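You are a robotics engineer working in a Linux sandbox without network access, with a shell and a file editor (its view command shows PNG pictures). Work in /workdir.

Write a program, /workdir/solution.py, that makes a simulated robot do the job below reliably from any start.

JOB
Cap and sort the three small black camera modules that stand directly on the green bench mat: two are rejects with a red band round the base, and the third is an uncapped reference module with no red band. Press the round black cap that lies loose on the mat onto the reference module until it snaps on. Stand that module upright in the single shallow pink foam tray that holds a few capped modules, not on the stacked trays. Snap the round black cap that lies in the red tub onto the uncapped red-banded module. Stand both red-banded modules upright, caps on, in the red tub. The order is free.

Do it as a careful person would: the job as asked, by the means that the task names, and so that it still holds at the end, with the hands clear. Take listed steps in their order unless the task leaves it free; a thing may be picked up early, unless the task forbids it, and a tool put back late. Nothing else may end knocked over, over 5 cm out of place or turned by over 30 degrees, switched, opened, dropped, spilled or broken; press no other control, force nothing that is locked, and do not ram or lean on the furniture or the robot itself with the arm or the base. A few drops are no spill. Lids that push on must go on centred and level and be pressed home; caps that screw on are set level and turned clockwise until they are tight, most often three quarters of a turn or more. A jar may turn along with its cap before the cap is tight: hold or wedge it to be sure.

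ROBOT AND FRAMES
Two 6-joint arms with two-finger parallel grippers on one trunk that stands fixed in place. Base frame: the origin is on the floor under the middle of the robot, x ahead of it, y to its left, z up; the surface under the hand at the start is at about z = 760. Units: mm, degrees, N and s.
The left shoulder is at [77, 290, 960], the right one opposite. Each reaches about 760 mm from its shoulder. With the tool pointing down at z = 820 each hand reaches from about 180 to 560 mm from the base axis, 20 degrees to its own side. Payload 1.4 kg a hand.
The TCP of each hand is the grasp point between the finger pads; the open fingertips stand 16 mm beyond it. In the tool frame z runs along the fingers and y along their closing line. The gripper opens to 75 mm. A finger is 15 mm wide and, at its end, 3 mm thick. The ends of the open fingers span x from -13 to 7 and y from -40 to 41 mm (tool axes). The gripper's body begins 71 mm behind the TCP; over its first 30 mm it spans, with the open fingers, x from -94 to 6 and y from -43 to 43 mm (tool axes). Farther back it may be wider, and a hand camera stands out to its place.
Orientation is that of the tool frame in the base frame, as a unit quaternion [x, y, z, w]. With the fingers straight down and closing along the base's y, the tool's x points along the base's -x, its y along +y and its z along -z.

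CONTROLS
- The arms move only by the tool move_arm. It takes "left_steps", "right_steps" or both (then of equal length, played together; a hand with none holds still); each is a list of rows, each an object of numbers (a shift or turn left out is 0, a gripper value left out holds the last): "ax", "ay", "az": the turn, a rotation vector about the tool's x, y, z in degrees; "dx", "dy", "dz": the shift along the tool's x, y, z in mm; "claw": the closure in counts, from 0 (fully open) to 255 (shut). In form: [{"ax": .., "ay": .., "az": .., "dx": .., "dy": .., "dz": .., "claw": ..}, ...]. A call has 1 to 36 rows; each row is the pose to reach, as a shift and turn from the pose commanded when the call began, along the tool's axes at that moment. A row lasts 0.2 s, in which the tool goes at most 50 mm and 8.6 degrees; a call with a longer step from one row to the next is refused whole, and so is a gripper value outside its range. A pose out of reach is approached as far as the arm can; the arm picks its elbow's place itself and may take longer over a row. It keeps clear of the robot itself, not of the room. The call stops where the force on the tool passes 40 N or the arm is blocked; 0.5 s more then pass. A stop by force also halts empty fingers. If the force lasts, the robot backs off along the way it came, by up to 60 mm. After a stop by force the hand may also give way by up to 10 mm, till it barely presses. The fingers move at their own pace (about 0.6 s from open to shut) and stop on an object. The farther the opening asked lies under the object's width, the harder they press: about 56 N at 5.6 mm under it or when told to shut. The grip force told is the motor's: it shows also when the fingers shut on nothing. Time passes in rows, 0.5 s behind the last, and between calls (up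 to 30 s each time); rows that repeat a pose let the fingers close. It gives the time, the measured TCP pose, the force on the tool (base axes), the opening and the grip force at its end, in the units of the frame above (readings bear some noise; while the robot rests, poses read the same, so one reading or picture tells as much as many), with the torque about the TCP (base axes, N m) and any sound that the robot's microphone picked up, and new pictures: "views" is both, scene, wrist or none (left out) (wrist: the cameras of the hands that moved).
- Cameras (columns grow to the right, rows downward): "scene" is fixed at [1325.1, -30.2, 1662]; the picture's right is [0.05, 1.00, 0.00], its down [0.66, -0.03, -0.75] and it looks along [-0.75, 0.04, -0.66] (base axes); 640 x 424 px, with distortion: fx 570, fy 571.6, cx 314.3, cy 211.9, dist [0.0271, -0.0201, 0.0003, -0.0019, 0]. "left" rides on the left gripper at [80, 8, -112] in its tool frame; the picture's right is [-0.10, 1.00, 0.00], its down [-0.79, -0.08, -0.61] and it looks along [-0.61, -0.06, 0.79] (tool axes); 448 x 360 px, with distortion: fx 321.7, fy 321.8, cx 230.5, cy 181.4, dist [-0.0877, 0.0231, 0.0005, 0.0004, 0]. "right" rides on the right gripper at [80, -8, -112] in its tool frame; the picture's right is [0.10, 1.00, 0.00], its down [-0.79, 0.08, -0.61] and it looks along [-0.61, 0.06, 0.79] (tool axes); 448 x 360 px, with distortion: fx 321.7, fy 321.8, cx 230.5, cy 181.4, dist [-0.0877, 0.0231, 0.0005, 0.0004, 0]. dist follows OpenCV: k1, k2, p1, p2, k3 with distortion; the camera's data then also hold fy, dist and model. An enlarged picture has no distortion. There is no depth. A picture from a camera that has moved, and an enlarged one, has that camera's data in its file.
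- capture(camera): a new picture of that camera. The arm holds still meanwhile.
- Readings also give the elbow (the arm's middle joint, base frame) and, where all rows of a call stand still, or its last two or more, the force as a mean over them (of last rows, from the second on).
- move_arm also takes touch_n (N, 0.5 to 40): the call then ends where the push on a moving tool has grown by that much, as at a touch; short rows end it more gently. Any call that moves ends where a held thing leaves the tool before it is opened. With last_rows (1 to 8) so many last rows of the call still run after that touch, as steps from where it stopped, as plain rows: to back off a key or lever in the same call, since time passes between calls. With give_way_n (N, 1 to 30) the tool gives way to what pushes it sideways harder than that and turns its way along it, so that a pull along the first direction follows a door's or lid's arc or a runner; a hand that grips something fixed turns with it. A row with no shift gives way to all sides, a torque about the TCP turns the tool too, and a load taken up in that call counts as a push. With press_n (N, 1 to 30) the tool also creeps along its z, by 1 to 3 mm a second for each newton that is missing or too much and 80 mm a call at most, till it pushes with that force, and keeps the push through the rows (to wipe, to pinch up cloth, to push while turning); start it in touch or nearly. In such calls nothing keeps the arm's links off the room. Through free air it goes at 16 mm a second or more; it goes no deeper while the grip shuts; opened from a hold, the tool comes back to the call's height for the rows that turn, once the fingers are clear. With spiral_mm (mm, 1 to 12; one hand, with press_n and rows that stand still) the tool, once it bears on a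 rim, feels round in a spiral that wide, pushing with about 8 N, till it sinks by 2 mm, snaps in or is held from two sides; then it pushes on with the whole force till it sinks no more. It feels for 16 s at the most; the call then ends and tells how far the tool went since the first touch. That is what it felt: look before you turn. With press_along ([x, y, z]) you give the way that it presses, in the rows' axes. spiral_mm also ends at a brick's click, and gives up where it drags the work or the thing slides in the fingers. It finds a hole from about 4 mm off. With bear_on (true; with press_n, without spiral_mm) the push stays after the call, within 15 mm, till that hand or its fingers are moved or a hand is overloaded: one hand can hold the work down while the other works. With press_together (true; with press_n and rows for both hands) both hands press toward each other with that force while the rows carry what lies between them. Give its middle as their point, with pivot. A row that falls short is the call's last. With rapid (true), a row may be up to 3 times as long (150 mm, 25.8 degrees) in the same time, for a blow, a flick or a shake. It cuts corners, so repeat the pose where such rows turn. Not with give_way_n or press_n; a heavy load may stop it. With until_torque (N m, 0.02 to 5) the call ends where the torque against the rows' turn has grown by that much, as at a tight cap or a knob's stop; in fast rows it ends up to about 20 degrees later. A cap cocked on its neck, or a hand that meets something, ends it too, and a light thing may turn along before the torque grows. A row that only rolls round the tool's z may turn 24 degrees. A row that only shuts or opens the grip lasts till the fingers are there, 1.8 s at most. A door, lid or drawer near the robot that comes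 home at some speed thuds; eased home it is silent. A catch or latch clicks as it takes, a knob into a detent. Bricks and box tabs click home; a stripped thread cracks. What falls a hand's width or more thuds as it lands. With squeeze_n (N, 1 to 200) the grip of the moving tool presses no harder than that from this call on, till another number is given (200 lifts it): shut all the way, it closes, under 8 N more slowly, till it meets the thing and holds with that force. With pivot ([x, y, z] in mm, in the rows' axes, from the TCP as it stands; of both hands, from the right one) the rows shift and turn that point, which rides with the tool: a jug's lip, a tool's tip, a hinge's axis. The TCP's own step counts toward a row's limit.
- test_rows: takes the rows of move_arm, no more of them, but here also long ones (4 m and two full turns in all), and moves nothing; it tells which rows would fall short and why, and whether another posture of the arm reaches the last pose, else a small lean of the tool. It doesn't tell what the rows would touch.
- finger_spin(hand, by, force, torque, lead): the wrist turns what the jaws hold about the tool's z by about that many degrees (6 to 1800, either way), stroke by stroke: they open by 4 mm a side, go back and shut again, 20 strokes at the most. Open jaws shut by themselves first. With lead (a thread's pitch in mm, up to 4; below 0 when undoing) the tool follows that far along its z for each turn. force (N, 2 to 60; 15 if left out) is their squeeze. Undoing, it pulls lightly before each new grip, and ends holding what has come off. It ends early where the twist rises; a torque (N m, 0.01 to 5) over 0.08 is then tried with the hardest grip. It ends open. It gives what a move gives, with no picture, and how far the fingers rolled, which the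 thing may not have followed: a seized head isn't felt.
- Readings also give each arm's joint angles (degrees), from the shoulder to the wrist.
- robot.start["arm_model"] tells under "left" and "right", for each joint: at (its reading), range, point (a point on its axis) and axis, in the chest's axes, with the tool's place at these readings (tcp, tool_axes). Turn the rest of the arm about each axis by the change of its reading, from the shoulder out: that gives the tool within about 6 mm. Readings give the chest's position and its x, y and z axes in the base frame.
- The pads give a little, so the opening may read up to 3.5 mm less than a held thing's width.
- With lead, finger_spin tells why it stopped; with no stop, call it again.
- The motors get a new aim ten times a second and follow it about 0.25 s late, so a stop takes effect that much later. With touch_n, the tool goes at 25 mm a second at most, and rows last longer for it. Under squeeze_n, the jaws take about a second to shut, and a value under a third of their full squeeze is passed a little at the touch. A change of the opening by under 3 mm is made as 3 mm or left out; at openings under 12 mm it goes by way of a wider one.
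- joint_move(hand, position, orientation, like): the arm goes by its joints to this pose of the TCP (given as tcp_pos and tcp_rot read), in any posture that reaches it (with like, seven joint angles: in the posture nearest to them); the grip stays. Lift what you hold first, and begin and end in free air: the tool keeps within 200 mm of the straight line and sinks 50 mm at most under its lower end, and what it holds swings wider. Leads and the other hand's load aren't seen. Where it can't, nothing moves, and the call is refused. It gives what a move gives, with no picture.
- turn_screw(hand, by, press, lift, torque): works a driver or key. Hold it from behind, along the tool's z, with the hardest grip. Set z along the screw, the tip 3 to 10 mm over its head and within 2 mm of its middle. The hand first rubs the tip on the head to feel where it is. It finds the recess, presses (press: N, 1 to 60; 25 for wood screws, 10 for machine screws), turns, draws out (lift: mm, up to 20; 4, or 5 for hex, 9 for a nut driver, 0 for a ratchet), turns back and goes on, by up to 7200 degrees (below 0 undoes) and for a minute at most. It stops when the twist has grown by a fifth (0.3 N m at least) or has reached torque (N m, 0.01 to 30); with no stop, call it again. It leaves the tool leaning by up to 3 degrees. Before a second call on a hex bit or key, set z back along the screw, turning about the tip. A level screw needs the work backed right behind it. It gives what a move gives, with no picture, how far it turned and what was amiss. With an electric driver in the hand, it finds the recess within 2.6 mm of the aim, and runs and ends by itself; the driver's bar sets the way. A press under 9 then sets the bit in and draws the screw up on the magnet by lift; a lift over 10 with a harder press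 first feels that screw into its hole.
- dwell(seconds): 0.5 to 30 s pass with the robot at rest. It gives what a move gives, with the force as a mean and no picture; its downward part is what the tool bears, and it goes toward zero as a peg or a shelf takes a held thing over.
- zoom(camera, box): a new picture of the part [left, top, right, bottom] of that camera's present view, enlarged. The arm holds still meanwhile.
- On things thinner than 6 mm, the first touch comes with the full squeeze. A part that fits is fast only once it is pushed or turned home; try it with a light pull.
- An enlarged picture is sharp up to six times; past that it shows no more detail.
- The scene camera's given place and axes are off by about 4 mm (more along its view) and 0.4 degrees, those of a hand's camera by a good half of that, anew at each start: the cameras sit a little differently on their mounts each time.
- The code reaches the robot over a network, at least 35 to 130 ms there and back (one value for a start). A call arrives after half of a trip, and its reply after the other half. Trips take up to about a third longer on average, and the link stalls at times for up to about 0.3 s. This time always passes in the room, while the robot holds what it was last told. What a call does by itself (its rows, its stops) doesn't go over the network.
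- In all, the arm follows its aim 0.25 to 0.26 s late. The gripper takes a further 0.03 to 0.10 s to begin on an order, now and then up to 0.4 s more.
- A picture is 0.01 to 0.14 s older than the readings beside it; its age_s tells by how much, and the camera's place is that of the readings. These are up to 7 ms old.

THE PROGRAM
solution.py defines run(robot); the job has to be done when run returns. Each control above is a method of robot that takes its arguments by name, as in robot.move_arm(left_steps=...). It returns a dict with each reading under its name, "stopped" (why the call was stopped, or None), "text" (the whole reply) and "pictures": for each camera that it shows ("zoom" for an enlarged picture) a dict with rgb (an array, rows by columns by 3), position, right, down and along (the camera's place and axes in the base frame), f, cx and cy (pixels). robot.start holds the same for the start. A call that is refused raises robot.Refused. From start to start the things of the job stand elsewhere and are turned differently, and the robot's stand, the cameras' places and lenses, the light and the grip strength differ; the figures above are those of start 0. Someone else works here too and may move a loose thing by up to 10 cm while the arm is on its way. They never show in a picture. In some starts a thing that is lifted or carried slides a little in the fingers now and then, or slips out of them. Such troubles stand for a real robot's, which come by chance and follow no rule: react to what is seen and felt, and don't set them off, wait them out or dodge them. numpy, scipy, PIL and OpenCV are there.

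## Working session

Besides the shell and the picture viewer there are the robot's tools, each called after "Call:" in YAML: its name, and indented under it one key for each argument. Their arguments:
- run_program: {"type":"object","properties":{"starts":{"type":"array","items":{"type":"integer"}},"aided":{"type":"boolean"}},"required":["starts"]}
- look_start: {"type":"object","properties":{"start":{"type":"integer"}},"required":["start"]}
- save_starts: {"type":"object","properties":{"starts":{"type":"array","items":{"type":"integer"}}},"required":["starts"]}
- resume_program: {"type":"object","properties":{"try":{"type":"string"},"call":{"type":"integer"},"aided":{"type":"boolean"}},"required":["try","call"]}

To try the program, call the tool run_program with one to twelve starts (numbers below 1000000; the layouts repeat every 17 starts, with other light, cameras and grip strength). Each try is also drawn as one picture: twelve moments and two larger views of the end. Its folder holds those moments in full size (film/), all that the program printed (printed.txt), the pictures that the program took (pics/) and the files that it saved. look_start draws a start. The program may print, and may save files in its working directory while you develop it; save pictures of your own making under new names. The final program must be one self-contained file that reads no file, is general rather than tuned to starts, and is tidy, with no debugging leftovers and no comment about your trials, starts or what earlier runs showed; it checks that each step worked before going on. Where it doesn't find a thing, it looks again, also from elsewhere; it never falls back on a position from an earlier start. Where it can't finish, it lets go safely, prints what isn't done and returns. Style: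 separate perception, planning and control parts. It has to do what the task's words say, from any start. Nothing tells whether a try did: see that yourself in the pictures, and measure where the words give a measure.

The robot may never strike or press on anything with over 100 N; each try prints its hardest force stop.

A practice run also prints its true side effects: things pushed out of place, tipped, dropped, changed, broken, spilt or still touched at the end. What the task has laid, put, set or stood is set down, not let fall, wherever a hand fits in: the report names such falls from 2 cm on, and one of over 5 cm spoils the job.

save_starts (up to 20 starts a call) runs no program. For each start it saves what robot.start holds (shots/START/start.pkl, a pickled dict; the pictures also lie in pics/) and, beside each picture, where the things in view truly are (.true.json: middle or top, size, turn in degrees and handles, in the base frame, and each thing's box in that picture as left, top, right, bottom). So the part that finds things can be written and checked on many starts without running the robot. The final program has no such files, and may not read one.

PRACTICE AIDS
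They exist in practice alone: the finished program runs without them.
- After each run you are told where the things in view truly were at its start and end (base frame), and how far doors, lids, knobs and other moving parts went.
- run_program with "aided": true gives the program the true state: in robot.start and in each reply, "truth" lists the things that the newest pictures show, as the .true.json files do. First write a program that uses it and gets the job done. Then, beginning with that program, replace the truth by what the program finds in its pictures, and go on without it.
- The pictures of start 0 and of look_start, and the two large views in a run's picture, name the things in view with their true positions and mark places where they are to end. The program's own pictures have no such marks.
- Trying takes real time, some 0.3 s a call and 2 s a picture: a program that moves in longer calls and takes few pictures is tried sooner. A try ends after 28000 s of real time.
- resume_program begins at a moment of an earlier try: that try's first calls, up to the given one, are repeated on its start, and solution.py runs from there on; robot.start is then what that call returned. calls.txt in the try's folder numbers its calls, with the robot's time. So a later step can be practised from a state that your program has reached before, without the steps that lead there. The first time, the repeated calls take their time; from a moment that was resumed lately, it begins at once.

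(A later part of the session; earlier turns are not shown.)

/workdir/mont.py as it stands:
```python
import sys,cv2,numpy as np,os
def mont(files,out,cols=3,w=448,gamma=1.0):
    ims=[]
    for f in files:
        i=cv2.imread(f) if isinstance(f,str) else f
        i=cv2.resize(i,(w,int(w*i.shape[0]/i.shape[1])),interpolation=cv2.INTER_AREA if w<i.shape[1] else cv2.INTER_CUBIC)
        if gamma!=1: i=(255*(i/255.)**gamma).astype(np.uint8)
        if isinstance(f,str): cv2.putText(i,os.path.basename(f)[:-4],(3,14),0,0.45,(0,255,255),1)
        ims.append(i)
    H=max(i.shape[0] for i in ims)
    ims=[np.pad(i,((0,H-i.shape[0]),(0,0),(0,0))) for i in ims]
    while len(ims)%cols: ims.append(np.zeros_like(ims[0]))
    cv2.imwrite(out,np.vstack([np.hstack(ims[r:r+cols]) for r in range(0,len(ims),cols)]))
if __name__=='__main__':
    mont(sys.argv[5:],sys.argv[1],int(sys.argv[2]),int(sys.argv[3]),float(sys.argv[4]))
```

```bash
cd /workdir && cat src/b_survey.py
```

```text
# --------------------------------------------------------------------------------------
# Perception: what stands where on the bench
# --------------------------------------------------------------------------------------

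@dataclass(eq=False)
class Thing:
    """A cap (band None) or a module (band "red" or "white"), with or without its cap."""
    foot: np.ndarray
    band: str = None
    has_cap: bool = True
    upright: bool = True

    @property
    def height(self):
        return CAP_HEIGHT if self.band is None else CAP_SEAT + CAP_HEIGHT


@dataclass(eq=False)
class Box:
    """An open rectangular container that stands on the mat."""
    length: float
    width: float
    rim: float
    floor: float
    wall: float
    taper: float             # how much the foot lies inside the rim
    redness: float           # at least this red
    foot: np.ndarray = None
    yaw: float = 0.0
    score: float = 0.0

    @property
    def axes(self):
        return np.c_[heading(self.yaw), heading(self.yaw + 90), UP]

    def outside(self, points):
        """How far points lie outside the rim, seen from above (below 0: inside)."""
        local = np.abs((points - self.foot) @ self.axes)[..., :2]
        return (local - [self.length / 2, self.width / 2]).max(-1)

    def corners(self):
        signs = np.array([[1, 1, 0], [1, -1, 0], [-1, -1, 0], [-1, 1, 0]])
        half = np.array([self.length / 2, self.width / 2, 0])
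        return self.foot + np.r_[signs * (half - self.taper), signs * half + UP * self.rim] @ self.axes.T


TUB = Box(length=110, width=90, rim=35, floor=4, wall=5, taper=2, redness=0.27)
TRAY = Box(length=435, width=380, rim=30, floor=8, wall=18, taper=0, redness=0.06)


def redness(colours):
    return (colours[..., 0] - colours[..., 1:].max(-1)) / (colours.sum(-1) + 15)


def greenness(colours):
    return (2 * colours[..., 1] - colours[..., 0] - colours[..., 2]) / (colours.sum(-1) + 15)


def ground_grid(low, high, step, z):
    x, y = np.meshgrid(np.arange(low[0], high[0] + 1e-6, step), np.arange(low[1], high[1] + 1e-6, step),
                       indexing="ij")
    return np.stack([x, y, np.full_like(x, z)], -1)


def find_box(view, model, low, high, yaws):
    """The container's pose, with its middle between low and high, whose outline is red inside only."""
    colours = cv2.GaussianBlur(view.rgb.astype(np.float32), (0, 0), 0.6)
    red = np.clip((redness(colours) - model.redness) * 15, 0, 1)
    green = np.clip(-redness(colours) * 30, 0, 1) * np.clip(greenness(colours) * 30, 0, 1)
    half = np.array([model.length / 2, model.width / 2, 0])
    normals = np.repeat([[1, 0, 0], [0, 1, 0], [-1, 0, 0], [0, -1, 0]], 12, 0)
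    rim = half * (normals + np.cross(UP, normals) * np.tile(np.linspace(-0.92, 0.92, 12), 4)[:, None])

    def tints(points):
        return np.moveaxis(sample(np.dstack([red, green]), view.project(points)), -1, 0) * view.shows(points)

    for step in (10.0, 3.0, 1.0):
        middles = ground_grid(low, high, step, low[2]).reshape(-1, 1, 3)
        gap = step + 2 / view.scale(middles.mean((0, 1)))
        best = replace(model, score=-1e9)
        for yaw in yaws:
            axes = replace(model, yaw=yaw).axes
            outward, points = normals @ axes.T, middles + rim @ axes.T
            wall_seen = (((view.eye - points) * outward).sum(-1) > 0)[..., None]
            edge = points + np.where(wall_seen, -model.taper * outward, UP * model.rim)
            red_inside, green_inside = tints(edge - gap * outward)
            green_outside = tints(edge + gap * outward)[1]
            filling = tints(middles + 0.6 * rim @ axes.T + UP * model.rim)[0]
            scores = (0.8 * red_inside * green_outside - green_inside + 0.2 * filling).mean(1)
            k = scores.argmax()
            if scores[k] > best.score:
                best = replace(model, foot=middles[k, 0], yaw=yaw, score=scores[k])
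        low, high = best.foot - [1.5 * step, 1.5 * step, 0], best.foot + [1.5 * step, 1.5 * step, 0]
        yaws = best.yaw + np.linspace(-1.5, 1.5, 9) * math.degrees(step / half[0])
    return best


def band_colour(view, module):
    """"red" or "white" if a module at this pose shows its band, else None."""
    angle, height = np.meshgrid(np.radians(np.linspace(-60, 60, 25)), np.linspace(1.5, 5.5, 4))
    radial = np.stack([np.cos(angle), np.sin(angle), 0 * angle], -1)
    frame, radius = module.frame(view), MODULE.rings[0][0]
    band = view.colours(module.foot + (radius * radial + height[..., None] * UP) @ frame.T)
    around = view.colours(module.foot + (radius + 2 + height[..., None]) * radial @ frame.T)
    if np.mean(redness(band) > 0.15) > 0.5:
        return "red"
    pale = (band.min(-1) > 1.4 * np.median(around.min(-1))) & (band.min(-1) > 0.7 * band.max(-1))
    return "white" if pale.mean() > 0.5 else None


def find_blobs(view, scale, boxes):
    """Pixels at the middles of compact patches that are not green, and have mat round them."""
    colours = cv2.GaussianBlur(view.rgb.astype(np.float32), (0, 0), scale)
    green = greenness(colours)
    if not (green > 0.04).any():
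        return []
    foreign = (green < 0.3 * np.median(green[green > 0.04])).astype(np.uint8)
    foreign = cv2.morphologyEx(foreign, cv2.MORPH_CLOSE, disc(3 * scale))
    shade = np.log(view.tone(0.8).sum(-1))
    edges = np.hypot(cv2.Sobel(shade, cv2.CV_32F, 1, 0), cv2.Sobel(shade, cv2.CV_32F, 0, 1)) / 8
    open_bench = np.ones_like(foreign)
    for box in boxes:
        cv2.fillConvexPoly(open_bench, cv2.convexHull(view.project(box.corners()).astype(np.int32)), 0)
    open_bench = cv2.erode(open_bench, disc(2 * scale))
    depth = cv2.distanceTransform(np.pad(foreign & open_bench, 1), cv2.DIST_L2, 5)[1:-1, 1:-1] / scale
    rows, columns = np.indices(depth.shape)
    found = []
    while depth.max() > 5.5:
        v, u = np.unravel_index(depth.argmax(), depth.shape)
        distance = np.hypot(rows - v, columns - u) / scale
        ring = (np.abs(distance - 27) < 5) & (open_bench > 0)
        if ring.any() and foreign[ring].mean() < 0.33 and np.quantile(edges[distance < 13], 0.85) > 0.06:
            found.append((u, v))
        depth[distance < max(19, depth[v, u])] = 0
    return found


def disc(radius):
    return cv2.getStructuringElement(cv2.MORPH_ELLIPSE, (2 * int(radius) + 1,) * 2)


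def enlarge(robot, camera, view, point, radius):
    """An enlarged picture, from a camera placed as in view, of a ball round the point."""
    half_height = np.clip(radius * view.scale(point), view.size[1] / 12, view.size[1] / 2)
    half = half_height * view.size / view.size[1]
    return enlarge_box(robot, camera, np.clip(view.project(point), half, view.size - half), half)


def enlarge_box(robot, camera, middle, half):
    box = [int(round(v)) for v in np.r_[middle - half, middle + half]]
    return View(robot.zoom(camera=camera, box=box)["pictures"]["zoom"])


def identify(view, point):
    """The thing that an enlarged scene picture shows at a point of the mat."""
    cap, module = (fit_part(view, Fit(shape, point, UP), 13, axis_error=0.1) for shape in (CAP, MODULE))
    band = band_colour(view, module)
    note("   ident", point, cap.score, module.score, band, band_colour(view, Fit(MODULE, cap.foot - CAP_SEAT * UP, UP)), keep("ident", view, a=cap, b=module))  #DBG
    if band and module.score > 0.18 and cap.score < 0.8 * module.score:
        return Thing(view.at_height(module.foot, MAT_Z), band, has_cap=False)
    if cap.score > 0.24:
        under = Fit(MODULE, cap.foot - CAP_SEAT * UP, UP)
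        band = band_colour(view, under)
        return Thing(view.at_height((under if band else cap).foot, MAT_Z), band)
    return Thing(point, upright=False)


def locate(view, thing, foot, axis, radius, least_score, behind=None, axis_error=10.0):
    """The fit of a known thing within radius of where it is expected, or None."""
    seat = CAP_SEAT if thing.band and thing.has_cap else 0.0
    guess = Fit(CAP if thing.has_cap else MODULE, foot + seat * axis, axis)
    for shifted in match_outline(view, guess, radius, 3, behind) if radius > 10 else [guess]:
        fit = fit_part(view, shifted, min(radius, 8), behind, axis_error)
        base = Fit(MODULE, fit.foot - seat * fit.axis, fit.axis, fit.score)
        band = band_colour(view, base if thing.band else Fit(MODULE, fit.foot - CAP_SEAT * fit.axis, fit.axis))
        note("   locate", thing.band, thing.has_cap, base.foot, "off", base.foot - foot, "tilt", np.degrees(fit.axis - axis)[:2], fit.score, band, keep("locate", view, a=fit))  #DBG
        if fit.score >= least_score and band == thing.band:
            return base
    return None


def is_bare(view, spot, surface, radius=15.0):
    """Whether the picture shows only the mat (surface None) or a container's floor round a spot."""
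    points = spot + ground_grid([-radius, -radius], [radius, radius], 2.0, 0.0)
    inside = (np.linalg.norm(points - spot, axis=-1) <= radius) & view.shows(points)
    colours = view.colours(points)[inside]
    bare = greenness(colours) > 0.015 if surface is None else redness(colours) > 0.6 * surface.redness
    note("   bare", spot, inside.sum(), bare.mean(), keep("bare", view, spot=spot))  #DBG
    return inside.sum() > radius ** 2 / 2 and bare.mean() > 0.85


class Bench:
    """The tub, the tray and the things on the mat, as the scene camera sees them."""

    LOW = np.array([140.0, -420.0, MAT_Z])       # the part of the bench that the arms serve
    HIGH = np.array([540.0, 330.0, MAT_Z])

    def __init__(self, robot):
        self.view = View(robot.capture(camera="scene")["pictures"]["scene"])
        keep("scene", self.view)  #DBG
        self.tub = find_box(self.view, TUB, self.LOW, self.HIGH, np.arange(0, 180, 15))
        self.tray = find_box(self.view, TRAY, self.LOW + [350, 120, 0], self.HIGH + [320, 0, 0],
                             np.arange(-18, 19, 3))
        self.things = []
        for point in self.blobs(robot):
            if all(apart(point, thing.foot) > 16 for thing in self.things):
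                thing = identify(enlarge(robot, "scene", self.view, point, 60), point)
                if all(apart(thing.foot, other.foot) > 12 for other in self.things):
                    self.things.append(thing)
        note("survey", self.tub.foot, self.tub.yaw, self.tub.score, self.tray.foot, self.tray.yaw, self.tray.score, [(t.foot[:2].round().tolist(), t.band, t.has_cap, t.upright) for t in self.things])  #DBG

    def blobs(self, robot):
        """Points of the mat where something may stand, from enlarged pictures that tile it."""
        view, area = self.view, ground_grid(self.LOW, self.HIGH, 20, MAT_Z).reshape(-1, 3)
        area = area[view.shows(area) & (self.tray.outside(area) > 0)]
        pixels, scale = view.project(area), view.scale(area.mean(0))
        half = view.size / 2 * min(scale / 1.3, 1.0)
        while len(pixels) > 6:
            middles = np.clip(pixels, half, view.size - half)
            shown = np.all(np.abs(pixels - middles[:, None]) < half - 18 * scale, -1)
            if not shown.any():
                break
            best = shown.sum(1).argmax()
            pixels = pixels[~shown[best]]
            tile = enlarge_box(robot, "scene", middles[best], half)
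            keep("tile", tile)  #DBG
            for pixel in find_blobs(tile, tile.scale(tile.ground(tile.size / 2, MAT_Z)), (self.tub, self.tray)):
                point = tile.ground(pixel, MAT_Z + 7) - 7 * UP
                if np.all((point >= self.LOW - 1) & (point <= self.HIGH + 1)):
                    yield point

    def mat_share(self, point, radius):
        """How much of a circle round a point shows the green mat."""
        ring = point + radius * np.array([[heading(a) for a in range(0, 360, 10)]])
        return np.mean((greenness(self.view.colours(ring)) > 0.02) & self.view.shows(ring))

    def find(self, band, has_cap):
        return [t for t in self.things if t.upright and (t.band, t.has_cap) == (band, has_cap)]
```

```bash
cd /workdir && cat src/c_chain.py src/c_plan.py src/d_control.py
```

```text
# --------------------------------------------------------------------------------------
# Planning
# --------------------------------------------------------------------------------------

class Chain:
    """The kinematics of one arm."""

    JOINTS = [0, 1, 3, 4, 5, 6]
    WEIGHTS = np.array([1.0, 1.0, 1.0, 4.0, 4.0, 4.0])

    def __init__(self, start, side):
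        model = start["arm_model"][side]
        chest, origin = np.array(start["chest axes"], float), np.array(start["chest position"], float)
        self.home = np.array(model["at"])[self.JOINTS]
        self.limits = np.array(model["range"])[self.JOINTS].T
        self.points = np.array(model["point"])[self.JOINTS] @ chest + origin
        self.axes = unit(np.array(model["axis"])[self.JOINTS] @ chest)
        self.tcp = np.array(model["tcp"]) @ chest + origin
        self.tool = Rotation.from_matrix((np.array(model["tool_axes"]) @ chest).T).as_matrix()
        self.shoulder = self.points[0]

    def forward(self, joints):
        """The TCP, the tool's axes and their change (mm, degrees) per degree of each joint."""
        rotation, shift, points, axes = np.eye(3), np.zeros(3), [], []
        for axis, point, angle in zip(self.axes, self.points, np.radians(joints - self.home)):
            points.append(rotation @ point + shift)
            axes.append(rotation @ axis)
            rotation = rotation @ turn(axis * angle)
            shift = points[-1] - rotation @ point
        tcp, axes = rotation @ self.tcp + shift, np.array(axes)
        jacobian = np.r_[np.radians(np.cross(axes, tcp - np.array(points))).T, axes.T]
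        return tcp, rotation @ self.tool, jacobian

    def solve(self, position, tool, joints):
        """Joint angles for a pose, and by how much they miss it."""
        for _ in range(60):
            tcp, axes, jacobian = self.forward(joints)
            error = np.r_[position - tcp, np.degrees(turn_vector(tool @ axes.T))] * self.WEIGHTS
            if np.abs(error).max() < 0.01:
                break
            jacobian = jacobian * self.WEIGHTS[:, None]
            step = np.linalg.solve(jacobian.T @ jacobian + 0.01 * np.eye(6), jacobian.T @ error)
            joints = np.clip(joints + step * min(1.0, 15 / max(np.abs(step).max(), 1e-9)), *self.limits)
        return joints, np.linalg.norm(error)

    def torques(self, joints, force):
        """Joint torques (N m) that make the TCP push with a force."""
        return np.degrees(self.forward(joints)[2][:3]).T @ force / 1000

    def between(self, a, b):
        """Poses from joint angles a (left out) to b, in steps that a row allows."""
        (p, r, _), (q, s, _) = self.forward(a), self.forward(b)
        rows = math.ceil(max(np.linalg.norm(q - p) / 46,
                             math.degrees(np.linalg.norm(turn_vector(s @ r.T))) / 8, 1))
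        return [self.forward(a + (b - a) * k / rows)[:2] for k in range(1, rows)] + [(q, s)]

    def bearing(self, point):
        return math.degrees(math.atan2(*(point - self.shoulder)[1::-1]))


def tool_axes(yaw, pitch=0.0):
    """Fingers down, the camera looking out along yaw, the fingers tipped that way by pitch."""
    return turn(math.radians(yaw) * UP) @ turn([0, -math.radians(pitch), 0]) @ np.diag([-1.0, 1.0, -1.0])


HANDY_REACH = 480.0      # from the shoulder, with the fingers nearly straight down
TRAY_PITCH = 30.0        # the fingers lean this far to reach into the tray ...
TRAY_REACH = 585.0       # ... and then get this far
GRASP_OPENING = 42.0
RELEASE_OPENING = 35.0

# corners of a finger near its tip: x, y outward from the pad, z
FINGER_HULL = np.array([(x, y, z) for back, thick, z in ((-6, 3, 16), (-19, 5, 0), (-30, 7, -10), (-42, 9, -22))
                        for x in (6, back / 2, back) for y in (0, thick)], float)


def reach(chain, point):
    return apart(point, chain.shoulder)


def awkwardness(chain, *points):
    """How far the worst of some points lies from where the arm works best."""
    return max(abs(reach(chain, point) - 320) for point in points)


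def least_pitch(chain, *points):
    """How far the fingers must lean out so that the elbow stays bent at all the points."""
    return float(np.clip((max(reach(chain, point) for point in points) - 435) / 4, 0, 25))


def grasp_point(thing, foot, tool):
    """Where the TCP must be to take a thing by its cap or, failing that, by its base."""
    if thing.band and thing.has_cap:
        return foot + (CAP_SEAT + 3.5) * UP - 11 * tool[:, 2]
    return foot + (3.5 + 5.4 * abs(tool[2, 0])) * UP - 13.2 * tool[:, 2]


def room(points, things, boxes):
    """The least sideways distance from some points to the things and walls at their height."""
    gaps = [np.full(len(points), 1e3)]
    for thing in things:
        gap = np.linalg.norm((points - thing.foot)[:, :2], axis=1) - (13 if thing.upright else 20)
        gaps.append(np.maximum(gap, 2 * (points[:, 2] - thing.foot[2] - thing.height)))
    for box in boxes:
        gap = np.abs(box.outside(points) + box.wall / 2) - box.wall / 2
        gaps.append(np.maximum(gap, 2 * (points[:, 2] - box.foot[2] - box.rim)))
    return np.min(gaps)


def finger_points(tcp, tool, opening):
    finger = FINGER_HULL + [0, opening / 2, 0]
    return tcp + np.r_[finger, finger * [1, -1, 1]] @ tool.T


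def can_pose(chain, position, tool):
    """Whether the joints reach a pose without coming near their ends."""
    joints = chain.home.copy()
    joints[0] += chain.axes[0, 2] * (chain.bearing(position) - chain.bearing(chain.tcp))
    joints, miss = chain.solve(position, tool, joints)
    return miss < 0.5 and np.all((joints > chain.limits[0] + 4) & (joints < chain.limits[1] - 4))


def grasp_options(chain, thing, pitch, opening, things, boxes):
    """Poses of the hand at a thing: first those straight out that leave the fingers room."""
    others = [other for other in things if apart(other.foot, thing.foot) > 8]
    options = []
    for twist in np.arange(-90, 91, 7.5):
        tool = tool_axes(chain.bearing(thing.foot) + twist, pitch)
        tcp = grasp_point(thing, thing.foot, tool)
        gap = room(finger_points(tcp, tool, opening), others, boxes)
        options.append((min(gap, 13) - abs(twist) / 20, tcp, tool))
    return [(tcp, tool) for _, tcp, tool in sorted(options, key=lambda option: -option[0])
            if can_pose(chain, tcp, tool) and can_pose(chain, tcp + 55 * UP, tool)]


def free_spots(bench, near, cost, moving=None):
    """Places on the bare mat, the best first; cost rates a place for the arms."""
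    others = [thing for thing in bench.things if thing is not moving]
    rated = []
    for spot in ground_grid(bench.LOW + [125, 0, 0], bench.HIGH, 12, MAT_Z).reshape(-1, 3):
        gap = min([apart(spot, thing.foot) - 13 for thing in others]
                  + [bench.tub.outside(spot), bench.tray.outside(spot) - 10])
        if gap > 26:
            rated.append((cost(spot) + 4 * max(55 - gap, 0) + 0.1 * apart(spot, near), spot))
    chosen = []
    for _, spot in sorted(rated, key=lambda pair: pair[0]):
        if all(apart(spot, other) > 35 for other in chosen) and bench.mat_share(spot, 30) > 0.7:
            chosen.append(spot)
        if len(chosen) == 3:
            break
    return chosen


def tray_spots(chain, tray):
    """Places on the tray's floor in an arm's reach, those deepest in its open middle first."""
    local = ground_grid([-150, -95], [40, 95], 5, tray.floor).reshape(-1, 3)
    spots = tray.foot + local @ tray.axes.T
    rated = [(abs(x) + 0.25 * abs(y), spot) for (x, y, _), spot in zip(local, spots)
             if reach(chain, spot) <= TRAY_REACH]
    chosen = []
    for cost, spot in sorted(rated, key=lambda pair: pair[0]):
        if len(chosen) < 3 and all(apart(spot, other) > 35 for _, other in chosen):
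            chosen.append((cost, spot))
    return chosen


def tub_tool(chain, tub, pitch):
    """The orientation with the fingers' slanted backs along the tub."""
    bearing = chain.bearing(tub.foot)
    return tool_axes(bearing + (tub.yaw - bearing + 90) % 180 - 90, pitch)


def carry_height(start, goal, boxes):
    """How high over the mat the lowest part of hand or load must travel."""
    way = np.linspace(start, goal, 20)
    return 48.0 if any(box.outside(way).min() < 45 for box in boxes) else 36.0


# --------------------------------------------------------------------------------------
# Control
# --------------------------------------------------------------------------------------

class Arm:
    """One soft arm with its hand camera.

    Poses are those of the readings, turned about the TCP by the lean that the hand
    camera has measured, so that z is truly upright.
    """

    FRICTION = np.array([0.22, 0.66, 0.42, 0.27, 0.30, 0.36])   # degrees a joint trails its aim
    STIFFNESS = np.array([80.0, 80.0, 80.0, 10.0, 10.0, 10.0])  # N m per radian

    def __init__(self, robot, side):
        self.robot, self.side = robot, side
        self.chain = Chain(robot.start, side)
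        self.lens = View(robot.start["pictures"][side])
        self.lean = np.eye(3)
        self.mount = None                 # correction of the camera's place, tool axes
        self.offset = np.zeros(3)         # this arm's frame less the scene camera's
        self.load = None                  # the Thing in the fingers
        self.hold = None                  # its foot and axis, in the tool's axes
        self.trail = np.array([-self.FRICTION, self.FRICTION])
        self.read(robot.start)
        self.lens.eye = (self.lens.eye - self.tcp) @ self.read_tool
        self.lens.axes = self.read_tool.T @ self.lens.axes
        self.aim = self.tcp, self.read_tool
        self.anchored = True

    def read(self, reply):
        self.tcp = np.array(reply[self.side + "_tcp_pos"], float)
        self.read_tool = Rotation.from_quat(reply[self.side + "_tcp_rot"]).as_matrix()
        self.joints = np.array(reply[self.side + "_joint angles"], float)[Chain.JOINTS]
        self.force = np.array(reply[self.side + "_wrist_force"], float)
        self.opening = reply[self.side + "_width"]
        self.text = reply["text"]

    @property
    def tool(self):
        return self.lean @ self.read_tool

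    def row(self, position, rotation):
        """A pose (in the readings' frame) as a shift and turn from the commanded one."""
        origin, axes = self.aim
        values = np.r_[(position - origin) @ axes, np.degrees(turn_vector(axes.T @ rotation))]
        return dict(zip(("dx", "dy", "dz", "ax", "ay", "az"), map(float, values)))

    def keeps_clear(self, position, tool):
        """Whether the hand can come down to a pose, with some way to spare from the robot's body."""
        rows = [self.row(position + shift, self.lean.T @ tool) for shift in ([50, 0, 70], [-14, 0, -6])]
        return "the arm would meet" not in self.robot.test_rows(**{self.side + "_steps": rows})["text"]

    def send(self, poses, opening=None, **options):
        """Command a list of poses (in the readings' frame), one a row."""
        for first in range(0, len(poses), 36):
            claw = {} if opening is None else {"claw": round(255 * (1 - opening / FULL_OPENING))}
            rows = [{**self.row(*pose), **claw} for pose in poses[first:first + 36]]
            reply = self.robot.move_arm(**{self.side + "_steps": rows}, **options)
            self.read(reply)
            self.aim = poses[first + len(rows) - 1]
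            log_move(self, reply)  #DBG
            if reply["stopped"] or "out of reach" in reply["text"]:
                self.aim, self.anchored = (self.tcp, self.read_tool), False
                raise Trouble(f"the {self.side} arm stopped short: {reply['stopped'] or 'out of reach'}")

    def anchor(self):
        """In free air, make the commanded pose known again after a call that stopped short."""
        pose = self.tcp, self.read_tool
        self.read(self.robot.joint_move(
            hand=self.side, position=pose[0].tolist(),
            orientation=Rotation.from_matrix(pose[1]).as_quat().tolist()))
        self.aim, self.anchored = pose, True

    def follow(self, path, opening=None, free=True, force=None):
        """Follow a list of poses, one a row, leading each joint by what friction holds it back."""
        joints = self.chain.solve(self.tcp, self.read_tool, self.joints)[0]
        last_aim = self.chain.solve(*self.aim, joints)[0]
        lead = np.clip(last_aim - joints, *self.trail)
        run = np.zeros(6)
        poses = []
        for position, tool in path:
            goal, miss = self.chain.solve(position, self.lean.T @ tool, joints)
            if miss > 1.0:
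                raise Trouble(f"a pose is out of the {self.side} arm's reach")
            change, joints = goal - joints, goal
            lead = np.clip(lead + 6 * change, *self.trail)
            run = np.where(run * change < -1e-3, change, run + change)
            aim = goal + lead
            if force is not None:
                aim = aim + np.degrees(self.chain.torques(goal, force) / self.STIFFNESS)
            poses += self.chain.between(last_aim, aim)
            last_aim = aim
        self.send(poses, opening)
        if free and self.anchored:
            lag = last_aim - self.chain.solve(self.tcp, self.read_tool, self.joints)[0]
            for j in np.flatnonzero(np.abs(run) > 0.8):
                way = int(run[j] > 0)
                seen = np.clip(lag[j] * np.sign(run[j]), 0.0, 2.5 * self.FRICTION[j])
                self.trail[way, j] += 0.3 * (seen * np.sign(run[j]) - self.trail[way, j])
        log_follow(self, path[-1])  #DBG

    def move(self, *stops, speed=120.0, **options):
        """Go in straight lines through the stops, each a TCP position and a tool orientation."""
        path, (position, tool) = [], (self.tcp, self.tool)
        for goal, goal_tool in stops:
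            twist = turn_vector(goal_tool @ tool.T)
            rows = math.ceil(max(np.linalg.norm(goal - position) / (0.2 * speed),
                                 math.degrees(np.linalg.norm(twist)) / 5, 1))
            for share in np.arange(1, rows + 1) / rows:
                share -= 0.4 * math.sin(2 * math.pi * share) / (2 * math.pi)
                path.append((position + share * (goal - position), turn(share * twist) @ tool))
            position, tool = goal, goal_tool
        self.follow(path, **options)

    def grip(self, opening, **options):
        self.send([self.aim] * 5, opening, **options)

    def correct(self, view):
        """Put a hand camera's picture into this arm's upright frame."""
        eye = view.eye - self.tcp - (0 if self.mount is None else self.read_tool @ self.mount)
        view.eye, view.axes = self.tcp + self.lean @ eye, self.lean @ view.axes
        return view

    def capture(self):
        return self.correct(View(self.robot.capture(camera=self.side)["pictures"][self.side]))

    def look(self, point, radius):
        """An enlarged picture of what lies within radius of a point."""
        local = (point - self.tcp) @ self.tool + (0 if self.mount is None else self.mount)
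        return self.correct(enlarge(self.robot, self.side, self.lens, local, radius))

    def load_pose(self):
        """Where the foot of the held thing is, and how it points."""
        return self.tcp + self.tool @ self.hold[0], self.tool @ self.hold[1]

    def note_hold(self, fit):
        self.hold = (fit.foot - self.tcp) @ self.tool, fit.axis @ self.tool

    def pose_for(self, foot, tool):
        """The pose near an orientation that stands the held thing upright at a point."""
        tool = turn_onto(tool @ self.hold[1], UP) @ tool
        return foot - tool @ self.hold[0], tool

    def give(self):
        """How far (mm) the soft joints let the hand rise for each newton that pushes it up."""
        return 1000 * np.sum(self.chain.torques(self.joints, UP) ** 2 / self.STIFFNESS)

    def level_by(self, fit):
        """Learn the hand's lean from a part that stands upright; returns its foot after that."""
        change = turn_onto(fit.axis, UP)
        self.lean = change @ self.lean
        return self.tcp + change @ (fit.foot - self.tcp)
```

```bash
cd /workdir && cat src/e_skills.py src/f_job.py src/z_debug.py
```

```text
def ahead(tool):
    """The level direction in which the hand's camera looks."""
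    return unit(np.cross(tool[:, 1], UP))


def park(arm):
    """Lift the empty hand and take it aside, out of the scene camera's way."""
    home = arm.chain.shoulder * [1, 1.1, 0] + [170, 0, MAT_Z + 170]
    if apart(arm.tcp, home) < 10:
        return
    stops = [(arm.tcp + UP * max(MAT_Z + 85 - arm.tcp[2], 0), arm.tool)]
    if reach(arm.chain, arm.tcp) > 400:
        inward = arm.chain.shoulder + 340 * heading(arm.chain.bearing(arm.tcp) - 15 * np.sign(home[1]))
        stops.append((np.r_[inward[:2], MAT_Z + 110], tool_axes(arm.chain.bearing(inward))))
    arm.move(*stops, (home, tool_axes(0)), speed=200)


def travel(arm, position, tool, boxes, **options):
    """Go to a pose over the bench, high enough to clear what stands on the way."""
    hanging = max(TIP, 0 if arm.load is None else arm.tcp[2] - arm.load_pose()[0][2])
    level = MAT_Z + arm.offset[2] + hanging + carry_height(arm.tcp - arm.offset, position - arm.offset, boxes)
    if arm.tcp[2] < level - 4:
        arm.move((np.r_[arm.tcp[:2], level], arm.tool), speed=80)
    stops = [(np.r_[position[:2], max(level, position[2])], tool)]
    if position[2] < level - 1:
        stops.append((position, tool))
    arm.move(*stops, **options)


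def sight(arm, thing, foot, radius, least_score, axis=UP, axis_error=10.0):
    """Find a thing with the hand's camera."""
    view = arm.look(foot + axis * thing.height / 2, radius + 18)
    in_front = None if arm.load in (None, thing) else Fit(CAP, *arm.load_pose())
    fit = locate(view, thing, foot, axis, radius, least_score, in_front, axis_error)
    if fit is None:
        raise Trouble("a thing is not where it was seen")
    return fit


def check_hold(arm):
    """Make sure the load is still in the fingers, and see how it sits there."""
    if not 20 < arm.opening < 28.5:
        raise Trouble("the fingers have lost their load")
    foot, axis = arm.load_pose()
    arm.note_hold(sight(arm, arm.load, foot, 8, 0.35, axis))
    note("   hold", *arm.hold, arm.opening)  #DBG


def calibrate(arm):
    """Learn the camera's true place on the hand from where it sees the fingertips."""
    view = arm.look(arm.tcp + 8 * arm.tool[:, 2], 30)
    shift, score = fit_fingers(view, arm.tcp, arm.tool, arm.opening)
    note("   fingers", shift, score, keep("fingers", view))  #DBG
    if score > 0.65:
        arm.mount = shift


def close_in(arm, thing, tool, boxes, radius=35):
    """Come down over a thing, finding it anew on the way; returns its foot."""
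    def stand_off(foot, height):
        if arm.load is None:
            return foot + UP * (TIP + height), tool
        return arm.pose_for(foot + UP * height + 11 * ahead(tool), tool)

    foot = thing.foot + arm.offset
    travel(arm, *stand_off(foot, 48 if arm.mount is not None else 62), boxes,
           opening=None if arm.load else FULL_OPENING)
    if arm.mount is None:
        foot = arm.level_by(sight(arm, thing, foot, radius, 0.28))
    else:
        foot = sight(arm, thing, foot, radius, 0.25, axis_error=0.1).foot
    if arm.load is None:
        arm.move(stand_off(foot, 42), opening=GRASP_OPENING, speed=60)
        if arm.mount is None:
            arm.grip(GRASP_OPENING)
            calibrate(arm)
    else:
        arm.move(stand_off(foot, 33), speed=60)
    foot = arm.level_by(sight(arm, thing, foot, 9, 0.36))
    note("   offset", foot - thing.foot, "lean", np.degrees(turn_vector(arm.lean)))  #DBG
    arm.offset = foot - thing.foot
    return foot


def take(arm, thing, foot, tool):
    """Lower the open fingers round a thing, grip it and lift it."""
    drift = np.zeros(3)
    for attempt in range(5):
        goal = grasp_point(thing, foot, tool) - drift
        arm.move((goal + 12 * UP, tool), (goal, tool), speed=40, free=False)
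        fit = sight(arm, thing, foot, 7, 0.36)
        foot = fit.foot
        miss = arm.tcp - grasp_point(thing, foot, tool)
        note("   grasp miss", miss @ tool)  #DBG
        if np.all(np.abs(miss @ tool) < np.array([1.8, 3.5, 1.1]) * (1 + 0.2 * attempt)):
            break
        drift += 0.7 * (arm.tcp - goal - drift)
    else:
        raise Trouble("the fingers do not get round a thing")
    arm.note_hold(fit)
    arm.load = thing
    arm.grip(0)
    arm.hold[0][1] = 0.0
    arm.move((arm.tcp + 30 * UP, arm.tool), speed=60)
    check_hold(arm)


def lower_until_borne(arm, position, tool):
    """Go down to a pose, and on in small steps until the hand stays behind its aim."""
    margin = np.clip(2.0 * arm.give(), 4.5, 10)
    for depth in margin + np.arange(0, 30, 3):
        arm.move((position - depth * UP, tool), speed=25, free=False)
        if arm.tcp[2] - (position[2] - depth) > 0.85 * margin:
            return
    raise Trouble("the load finds no ground")


def release(arm, opening=RELEASE_OPENING):
    """Take the push off, open the fingers and draw them straight up."""
    arm.follow([(arm.tcp + 0.3 * UP, arm.tool)], free=False)
    arm.grip(opening)
    arm.load = None
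    arm.move((arm.tcp + 30 * UP, arm.tool), speed=50)


def set_down(arm, spots, tool, surface, boxes):
    """Stand the held thing on the first of the spots (in the arm's frame) that is bare."""
    for spot in spots:
        travel(arm, *arm.pose_for(spot + 40 * UP, tool), boxes)
        if is_bare(arm.look(spot, 45), spot, surface):
            break
    else:
        raise Trouble("there is no free place")
    check_hold(arm)
    arm.move(arm.pose_for(spot + 12 * UP, tool), speed=50)
    check_hold(arm)
    lower_until_borne(arm, *arm.pose_for(spot, tool))
    thing, (foot, axis) = arm.load, arm.load_pose()
    note("   down at", foot - spot, np.degrees(axis[:2]))  #DBG
    release(arm)
    if angle_between(sight(arm, thing, foot, 8, 0.3).axis, UP) > 8:
        raise Trouble("a thing does not stand upright")
    return foot


def measure_pair(arm, foot):
    """See the held cap and the module under it in one picture; returns the module's foot."""
    rim, axis = arm.load_pose()
    view = arm.look((rim + foot) / 2 + 5 * UP, 24)
    cap = fit_part(view, Fit(CAP, rim, axis), 5)
    module = fit_part(view, Fit(MODULE, foot, UP), 4, behind=cap, axis_error=0.1)
    note("   pair", (cap.foot - module.foot) @ np.c_[ahead(arm.tool), np.cross(UP, ahead(arm.tool)), UP], "moved", module.foot - foot, "tilt", np.degrees(cap.axis[:2]), cap.score, module.score, keep("pair", view, a=cap, b=module))  #DBG
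    if cap.score < 0.4:
        raise Trouble("the cap has turned in the fingers")
    arm.note_hold(cap)
    if module.score > 0.36 and abs(module.foot[2] - foot[2]) < 2.0:
        return view.at_height(module.foot, (module.foot[2] + foot[2]) / 2)
    return None


def slip_cap_over(arm, module, foot, tool):
    """Get the held cap over the lens turret, which it clears by well under a millimetre.

    The joints stick and slip by more than that, so the hand comes in the same way again
    and again, aims off by its mean error, and touches down lightly only when it is on target.
    """
    def mean(errors):
        return sum(errors[-6:]) * np.array([1, 1, 0]) / (len(errors[-6:]) + 0.5)

    arrivals, slides, patience = [], [], 0
    run_up = 15 * UP - 8 * ahead(tool) + 10 * np.cross(UP, ahead(tool))
    for _ in range(70):
        target, axes = arm.pose_for(foot + TURRET_TOP * UP, tool)
        aim = target + 4 * UP - mean(slides) - mean(arrivals)
        arm.move((np.r_[arm.tcp[:2], aim[2] + 5], axes), (aim + run_up, axes), (aim, axes), speed=40, free=False)
        wanted, hover = aim + mean(arrivals), arm.tcp
        arrivals.append(hover - aim)
        if len(arrivals) == 1:
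            seen = measure_pair(arm, foot)
            foot = foot if seen is None else seen
            continue
        patience += 1
        if apart(hover, wanted) > 0.5 + 0.15 * patience:
            continue
        patience = 0
        below = np.r_[hover[:2], target[2] - np.clip(2.0 * arm.give(), 4, 8)]
        arm.move((below, arm.tool), speed=30, free=False)
        slides.append(arm.tcp - hover)
        note("   touch", (arm.tcp - target) @ np.c_[ahead(tool), np.cross(UP, ahead(tool)), UP], "n", len(arrivals), len(slides))  #DBG
        if arm.tcp[2] < target[2] - 1:
            arm.move((np.r_[arm.tcp[:2], min(below[2], arm.tcp[2]) - 3], arm.tool), speed=30, free=False)
            if arm.tcp[2] < target[2] - 3.2:
                return foot
        seen = measure_pair(arm, foot)
        if seen is None:
            arm.move((arm.tcp + 14 * UP, axes), arm.pose_for(foot + 33 * UP + 11 * ahead(tool), tool), speed=40)
            seen = sight(arm, module, foot, 8, 0.36).foot
        foot = seen
    raise Trouble("the cap does not find its seat")


def press_home(arm, foot, tool):
    """Push the cap straight down, harder step by step, until it snaps."""
    position, axes = arm.pose_for(np.r_[arm.load_pose()[0][:2], foot[2] + CAP_SEAT - 1], tool)
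    for force in np.r_[1, np.arange(4, 35, 3)]:
        arm.follow([(position, axes)] * 2, free=False, force=-force * UP)
        note("   press", force, arm.load_pose()[0] - foot, arm.force)  #DBG
        if "snap" in arm.text or "click" in arm.text:
            break
        if force > 3 and arm.load_pose()[0][2] > foot[2] + CAP_SEAT + 4:
            break
    arm.follow([(position + UP, axes)] * 2, free=False)


def put_cap_on(arm, module, tool, boxes):
    """Snap the held cap onto a module; the hand ends holding the capped module in the air."""
    foot = close_in(arm, module, tool, boxes)
    check_hold(arm)
    for _ in range(3):
        foot = slip_cap_over(arm, module, foot, tool)
        press_home(arm, foot, tool)
        arm.move((arm.tcp + 30 * UP, arm.tool), speed=50)
        rim, axis = arm.load_pose()
        capped = replace(module, has_cap=True)
        fit = locate(arm.look(rim, 28), capped, rim - CAP_SEAT * axis, axis, 8, 0.35)
        if fit is not None:
            arm.load = capped
            arm.note_hold(fit)
            return
        foot = close_in(arm, module, tool, boxes)
        check_hold(arm)
    raise Trouble("the cap does not snap on")


def see_tub(arm, tub, tool, boxes):
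    """The tub in the arm's frame, as the hand's camera sees it from above."""
    foot = tub.foot + arm.offset
    hanging = TIP if arm.load is None else arm.tcp[2] - arm.load_pose()[0][2]
    travel(arm, foot + UP * (hanging + (48 if arm.load else 62)), tool, boxes,
           opening=None if arm.load else FULL_OPENING)
    view = arm.capture()
    seen = find_box(view, TUB, foot - [40, 40, 0], foot + [40, 40, 0], tub.yaw + np.arange(-30, 31, 10))
    note("   tub", seen.foot - foot, seen.yaw - tub.yaw, seen.score, keep("tub", view, box=seen.corners()))  #DBG
    if seen.score < 0.35:
        raise Trouble("the tub is not where it was seen")
    return seen


# --------------------------------------------------------------------------------------
# The job
# --------------------------------------------------------------------------------------

class Job:
    """Looks at the bench, does the next thing that is left to do, and looks again."""

    def __init__(self, robot):
        self.robot = robot
        self.arms = [Arm(robot, "left"), Arm(robot, "right")]
        self.bench = None
        self.reference_placed = False
        self.rejects_placed = 0

    @property
    def boxes(self):
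        return self.bench.tub, self.bench.tray

    def handiest(self, *points):
        return min(self.arms, key=lambda arm: awkwardness(arm.chain, *points))

    def tool_at(self, arm, thing, pitch, opening=GRASP_OPENING):
        for tcp, tool in grasp_options(arm.chain, thing, pitch, opening, self.bench.things, self.boxes):
            if arm.keeps_clear(tcp + arm.offset, tool):
                return tool
        raise Trouble(f"no posture of the {arm.side} arm reaches a thing")

    def pick(self, arm, thing, pitch):
        tool = self.tool_at(arm, thing, pitch)
        take(arm, thing, close_in(arm, thing, tool, self.boxes), tool)

    def put_on_mat(self, arm, pitch, cost, moving=None):
        spots = free_spots(self.bench, arm.tcp - arm.offset, cost, moving)
        if not spots:
            raise Trouble("there is no free place on the mat")
        tool = self.tool_at(arm, replace(arm.load, foot=spots[0]), pitch, RELEASE_OPENING)
        set_down(arm, [spot + arm.offset for spot in spots], tool, None, self.boxes)

    def pass_over(self, thing, taker):
        """Have the other arm stand a thing where both arms reach it."""
        giver = self.arms[taker is self.arms[0]]
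        pitch = least_pitch(giver.chain, thing.foot)
        self.pick(giver, thing, pitch)
        self.put_on_mat(giver, pitch, moving=thing, cost=lambda spot: (
            3 * max(reach(giver.chain, spot) - 440, 0) + max(reach(taker.chain, spot) - 380, 0)))

    def take_cap_from_tub(self, arm, pitch):
        tub = self.bench.tub
        cap = Thing(tub.foot + tub.floor * UP)
        tool = tub_tool(arm.chain, tub, pitch)
        take(arm, cap, close_in(arm, cap, tool, self.boxes), tool)

    def cap(self, module, cap):
        """Cap a module with a cap from the mat or (cap None) from the tub; returns the arm and its pitch."""
        source = self.bench.tub.foot if cap is None else cap.foot
        arm = self.handiest(source, module.foot)
        if reach(arm.chain, source) > HANDY_REACH:
            arm = self.handiest(source)
        if reach(arm.chain, module.foot) > HANDY_REACH:
            self.pass_over(module, arm)
            return None, 0.0
        pitch = least_pitch(arm.chain, source, module.foot)
        if cap is None:
            self.take_cap_from_tub(arm, pitch)
        else:
            self.pick(arm, cap, pitch)
            self.bench.things.remove(cap)
        put_cap_on(arm, module, self.tool_at(arm, module, pitch, RELEASE_OPENING), self.boxes)
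        return arm, pitch

    def tray_arm(self):
        def depth_cost(arm):
            spots = tray_spots(arm.chain, self.bench.tray)
            return spots[0][0] if spots else math.inf
        return min(self.arms, key=depth_cost)

    def stage_for_tray(self, arm, pitch, module):
        """Stand the held module where the arm that serves the tray can take it with leaning fingers."""
        taker = self.tray_arm()
        self.put_on_mat(arm, pitch, moving=module, cost=lambda spot: (
            3 * max(reach(arm.chain, spot) - 440, 0) + 2 * max(385 - reach(taker.chain, spot), 0)
            + 2 * max(reach(taker.chain, spot) - 500, 0)))

    def reference_step(self):
        bare, capped, caps = (self.bench.find(*kind) for kind in (("white", False), ("white", True), (None, True)))
        if capped:
            arm, module = self.tray_arm(), capped[0]
            if not 350 < reach(arm.chain, module.foot) < 560:
                arm = self.handiest(module.foot)
                pitch = least_pitch(arm.chain, module.foot)
                self.pick(arm, module, pitch)
                self.stage_for_tray(arm, pitch, module)
                return
            spots = [spot for _, spot in tray_spots(arm.chain, self.bench.tray)]
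            if not spots:
                raise Trouble("the tray is out of reach")
            self.pick(arm, module, TRAY_PITCH)
            set_down(arm, [spot + arm.offset for spot in spots],
                     tool_axes(arm.chain.bearing(spots[0]), TRAY_PITCH), TRAY, self.boxes)
            self.reference_placed = True
        elif bare and caps:
            arm, pitch = self.cap(bare[0], caps[0])
            if arm is not None:
                self.stage_for_tray(arm, pitch, bare[0])
        else:
            raise Trouble("the reference module or its cap is not to be seen")

    def stand_in_tub(self, arm, pitch):
        tub = see_tub(arm, self.bench.tub, tub_tool(arm.chain, self.bench.tub, pitch), self.boxes)
        tool = tub_tool(arm.chain, tub, pitch)
        spots = [tub.foot + tub.floor * UP + along * ahead(tool) for along in (-18, 18)]
        set_down(arm, spots[::-1] if self.rejects_placed else spots, tool, TUB, self.boxes)
        self.rejects_placed += 1

    def reject_step(self):
        bare, capped, caps = (self.bench.find(*kind) for kind in (("red", False), ("red", True), (None, True)))
        tub_arm = self.handiest(self.bench.tub.foot)
        if bare:
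            arm, pitch = self.cap(bare[0], caps[0] if caps else None)
            if arm is tub_arm:
                self.stand_in_tub(arm, pitch)
            elif arm is not None:
                self.put_on_mat(arm, pitch, moving=bare[0], cost=lambda spot: max(
                    awkwardness(arm.chain, spot), awkwardness(tub_arm.chain, spot)))
        elif capped:
            if reach(tub_arm.chain, capped[0].foot) > HANDY_REACH:
                self.pass_over(capped[0], tub_arm)
                return
            pitch = least_pitch(tub_arm.chain, capped[0].foot, self.bench.tub.foot)
            self.pick(tub_arm, capped[0], pitch)
            self.stand_in_tub(tub_arm, pitch)
        else:
            raise Trouble("a reject is not to be seen")

    def clear_hands(self):
        for arm in self.arms:
            if arm.load is not None and not 20 < arm.opening < 28.5:
                arm.load = None
            if not arm.anchored:
                arm.move((arm.tcp + 25 * UP, arm.tool), speed=50)
                arm.anchor()
            if arm.load is not None:
                self.put_on_mat(arm, 0.0, cost=lambda spot: awkwardness(arm.chain, spot))
            park(arm)

    def run(self):
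        setbacks = 0
        while setbacks < 4:
            try:
                self.clear_hands()
                self.bench = Bench(self.robot)
                if not self.reference_placed:
                    self.reference_step()
                elif self.rejects_placed < 2:
                    self.reject_step()
                else:
                    print("Done.")
                    return
            except (Trouble, self.robot.Refused) as trouble:
                setbacks += 1
                print(f"Setback: {trouble}")
                note("SETBACK", trouble)  #DBG
        print("Not done.")


def run(robot):
    Job(robot).run()
import pickle
np.set_printoptions(suppress=True, precision=2, linewidth=200)
_LOG = open("dbg.txt", "w", buffering=1)
_REC = []
def note(*a):
    print(*[round(float(x), 2) if isinstance(x, (float, np.floating)) else x for x in a], file=_LOG)
def log_move(arm, reply):
    extra = [l for l in reply["text"].split("\n") if not l.startswith(("left_", "right_", "chest", "time_s")) and "joints allow" not in l]
    if extra or reply["stopped"]:
        note("   !!", reply["time_s"], extra, reply["stopped"])
    _REC.append(("move", arm.side, arm.aim, {k: v for k, v in reply.items() if k != "pictures"}))
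    arm.time = reply["time_s"]
def log_follow(arm, goal):
    note("    mv", arm.side[0], arm.time, goal[0].round(1), "err", (arm.tcp - goal[0]).round(1), np.degrees(turn_vector(arm.tool @ goal[1].T)).round(1), "F", arm.force, "w", arm.opening)
def keep(tag, view, **kw):
    v = View.__new__(View); v.__dict__.update(view.__dict__); v._tones = {}
    kw = {k: (dict(shape="CAP" if x.shape is CAP else "MODULE", foot=x.foot, axis=x.axis, score=x.score) if isinstance(x, Fit) else x) for k, x in kw.items()}
    _REC.append(("view", tag, dict(v.__dict__), kw))
    return len(_REC) - 1
def truth_things(s):
    T = s['truth']; out = {}
    caps = [t for t in T if t['name'] == 'round cap']
    for t in T:
        c = t.get('centre')
        if t['name'] == 'reference module': out['ref'] = np.r_[c[:2], 760.]
        if t['name'].startswith('red-banded'):
            out['ngcap' if any(apart(x['centre'], c) < 3 for x in caps) else 'ng'] = np.r_[c[:2], 760.]
        if t['name'] == 'round cap' and c[2] < 768: out['cap'] = np.r_[c[:2], 760.]
        if t['name'] == 'round cap' and 768 < c[2] < 772: out['tubcap'] = np.r_[c[:2], 764.]
    return out
_run = run
def run(robot):
    try:
        _run(robot)
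    finally:
        pickle.dump(_REC, open("rec.pkl", "wb"))
```

View /workdir/start0/pics/000_scene.png

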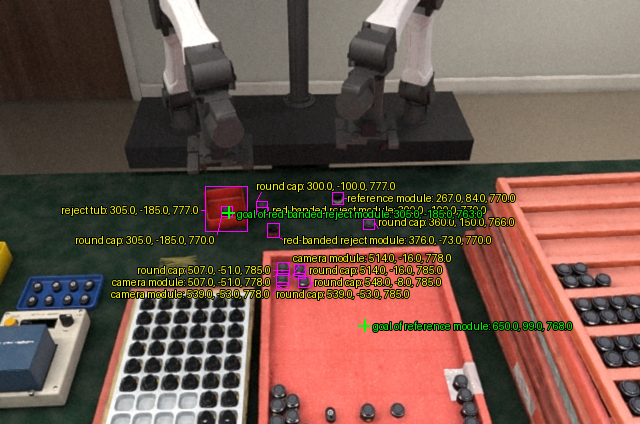

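```bash
cd /workdir && ls; ls runs runs/011_start0; cat shots/0/pics/*scene*.true.json | head -c 5000; cat showrec.py env.py ed.py
```

```text
__pycache__
build.sh
calib.py
calib_f.py
dbg.txt
ed.py
env.py
lib0.py
mont.py
pics
runs
shots
showrec.py
solution.py
src
start0
t_blob.py
t_box.py
t_coax.py
t_id.py
t_ortho.py
t_seg.py
t_tint.py
tmp
tools_montage.py
vis0.py
runs:
002_start1
003_start0
004_start0
005_start0
005_start1
005_start13
005_start4
005_start7
006_start0
007_start0
008_start0
009_start0
010_start0
011_start0

runs/011_start0:
calls.txt
dbg.txt
film
film.png
pics
printed.txt
rec.pkl
solution.py
{"time_s": 0.0, "things": [{"name": "reference module", "centre": [267.0, 84.0, 770.0], "size": [25.0, 25.0, 20.0], "yaw": 11.0, "tilt": 0, "foot_top_z": [760.0, 780.0], "box": [332, 192, 343, 204]}, {"name": "foam work tray", "top": [650.0, 99.0, 768.0], "size": [260.0, 200.0], "yaw": -90.0}, {"name": "red-banded reject module", "centre": [376.0, -73.0, 770.0], "size": [25.0, 25.0, 20.0], "yaw": -65.0, "tilt": 0, "foot_top_z": [760.0, 780.0], "box": [267, 223, 279, 237]}, {"name": "reject tub", "top": [305.0, -185.0, 763.0], "size": [78.0, 98.0], "yaw": -81.0}, {"name": "red-banded reject module", "centre": [300.0, -100.0, 770.0], "size": [25.0, 25.0, 20.0], "yaw": -90.0, "tilt": 0, "foot_top_z": [760.0, 780.0], "box": [256, 207, 268, 214]}, {"name": "round cap", "centre": [305.0, -185.0, 770.0], "size": [24.0, 24.0, 11.0], "yaw": -81.0, "tilt": 0, "foot_top_z": [764.0, 775.0], "box": [221, 206, 232, 216]}, {"name": "reject tub", "centre": [305.0, -185.0, 777.0], "size": [90.0, 110.0, 35.0], "yaw": -81.0, "tilt": 0, "foot_top_z": [760.0, 795.0], "box": [205, 186, 247, 231]}, {"name": "round cap", "centre": [360.0, 150.0, 766.0], "size": [24.0, 24.0, 11.0], "yaw": -90.0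, "tilt": 0, "foot_top_z": [760.0, 771.0], "box": [363, 219, 374, 229]}, {"name": "round cap", "centre": [300.0, -100.0, 777.0], "size": [24.0, 24.0, 11.0], "yaw": -90.0, "tilt": 0, "foot_top_z": [771.0, 782.0], "box": [256, 201, 267, 211]}, {"name": "round cap", "centre": [507.0, -51.0, 785.0], "size": [24.0, 24.0, 11.0], "yaw": 80.0, "tilt": 0, "foot_top_z": [779.0, 790.0], "box": [277, 262, 289, 273]}, {"name": "camera module", "centre": [507.0, -51.0, 778.0], "size": [25.0, 25.0, 20.0], "yaw": 80.0, "tilt": 0, "foot_top_z": [768.0, 788.0], "box": [277, 270, 289, 275]}, {"name": "round cap", "centre": [539.0, -53.0, 785.0], "size": [24.0, 24.0, 11.0], "yaw": -140.0, "tilt": 0, "foot_top_z": [779.0, 790.0], "box": [276, 273, 288, 285]}, {"name": "round cap", "centre": [514.0, -16.0, 785.0], "size": [24.0, 24.0, 11.0], "yaw": -150.0, "tilt": 0, "foot_top_z": [779.0, 790.0], "box": [294, 264, 305, 275]}, {"name": "camera module", "centre": [539.0, -53.0, 778.0], "size": [25.0, 25.0, 20.0], "yaw": -140.0, "tilt": 0, "foot_top_z": [768.0, 788.0], "box": [276, 282, 288, 288]}, {"name": "camera module", "centre": [514.0, -16.0, 778.0], "size": [25.0, 25.0, 20.0], "yaw": -150.0, "tilt": 0, "foot_top_z": [768.0, 788.0], "box": [293, 273, 305, 278]}, {"name": "round cap", "centre": [548.0, -8.0, 785.0], "size": [24.0, 24.0, 11.0], "yaw": -145.0, "tilt": 0, "foot_top_z": [779.0, 790.0], "box": [298, 276, 310, 287]}]}exec(open('/workdir/env.py').read())
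def show(run, ids, out, cols=3, w=600, draw=True, gamma=0.7):
    ims=[]; cache={}
    for i in ids:
        r=run
        if isinstance(i,tuple): r,i=i
        R=cache.setdefault(r,None) or pickle.load(open(f'{r}/rec.pkl','rb')); cache[r]=R
        _,tag,d,kw=R[i]; v=mkview(d); im=cv2.resize(v.rgb[...,::-1].copy(),None,fx=2,fy=2,interpolation=cv2.INTER_CUBIC)
        if draw:
            for k,f in kw.items():
                pts=None
                if isinstance(f,dict) and 'shape' in f: pts=Fit(globals()[f['shape']],f['foot'],f['axis']).outline(v,40)[0]
                elif k=='box': pts=np.concatenate([np.linspace(f[4+j],f[4+(j+1)%4],40) for j in range(4)])
                elif k=='spot': pts=f+15*np.array([heading(a) for a in range(0,360,10)])
                if pts is not None and len(pts):
                    for p in v.project(pts): cv2.circle(im,(int(round(p[0]*2+.5)),int(round(p[1]*2+.5))),2,(0,255,255) if k!='b' else (255,128,0),-1)
        cv2.putText(im,f'{r.split("/")[-1]} {i} {tag}',(5,30),0,1,(255,255,255),2); ims.append(im)
    mont(ims,out,cols,w,gamma)
if __name__=='__main__':
    ids=[(glob.glob('runs/*_start'+x.split(':')[0])and sorted(glob.glob('runs/*_start'+x.split(':')[0]))[-1],int(x.split(':')[1])) if ':' in x else int(x) for x in sys.argv[2].split(',')]
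    cols=int(sys.argv[3]) if len(sys.argv)>3 else 3
    show(sys.argv[1],ids,'/tmp/v.png',cols=cols,w=min(600,1600//cols),draw=len(sys.argv)<=4)
import pickle,numpy as np,sys,json,time,glob
for _f in ('a_head','b_vision','b_survey'): exec(compile(open(f'/workdir/src/{_f}.py').read(),_f,'exec'))
from mont import mont
np.set_printoptions(suppress=True,precision=2,linewidth=200)
def mkview(d):
    v=View.__new__(View); v.__dict__.update(d); v._tones={}; return v
def sub(f,a,b,n=1):
    s=open(f).read(); assert a in s,(f,a); open(f,'w').write(s.replace(a,b) if n==0 else s.replace(a,b,n))
def between(f,a,b,new):
    s=open(f).read(); i=s.index(a); j=s.index(b,i+1) if b else len(s); open(f,'w').write(s[:i]+new+s[j:])
```

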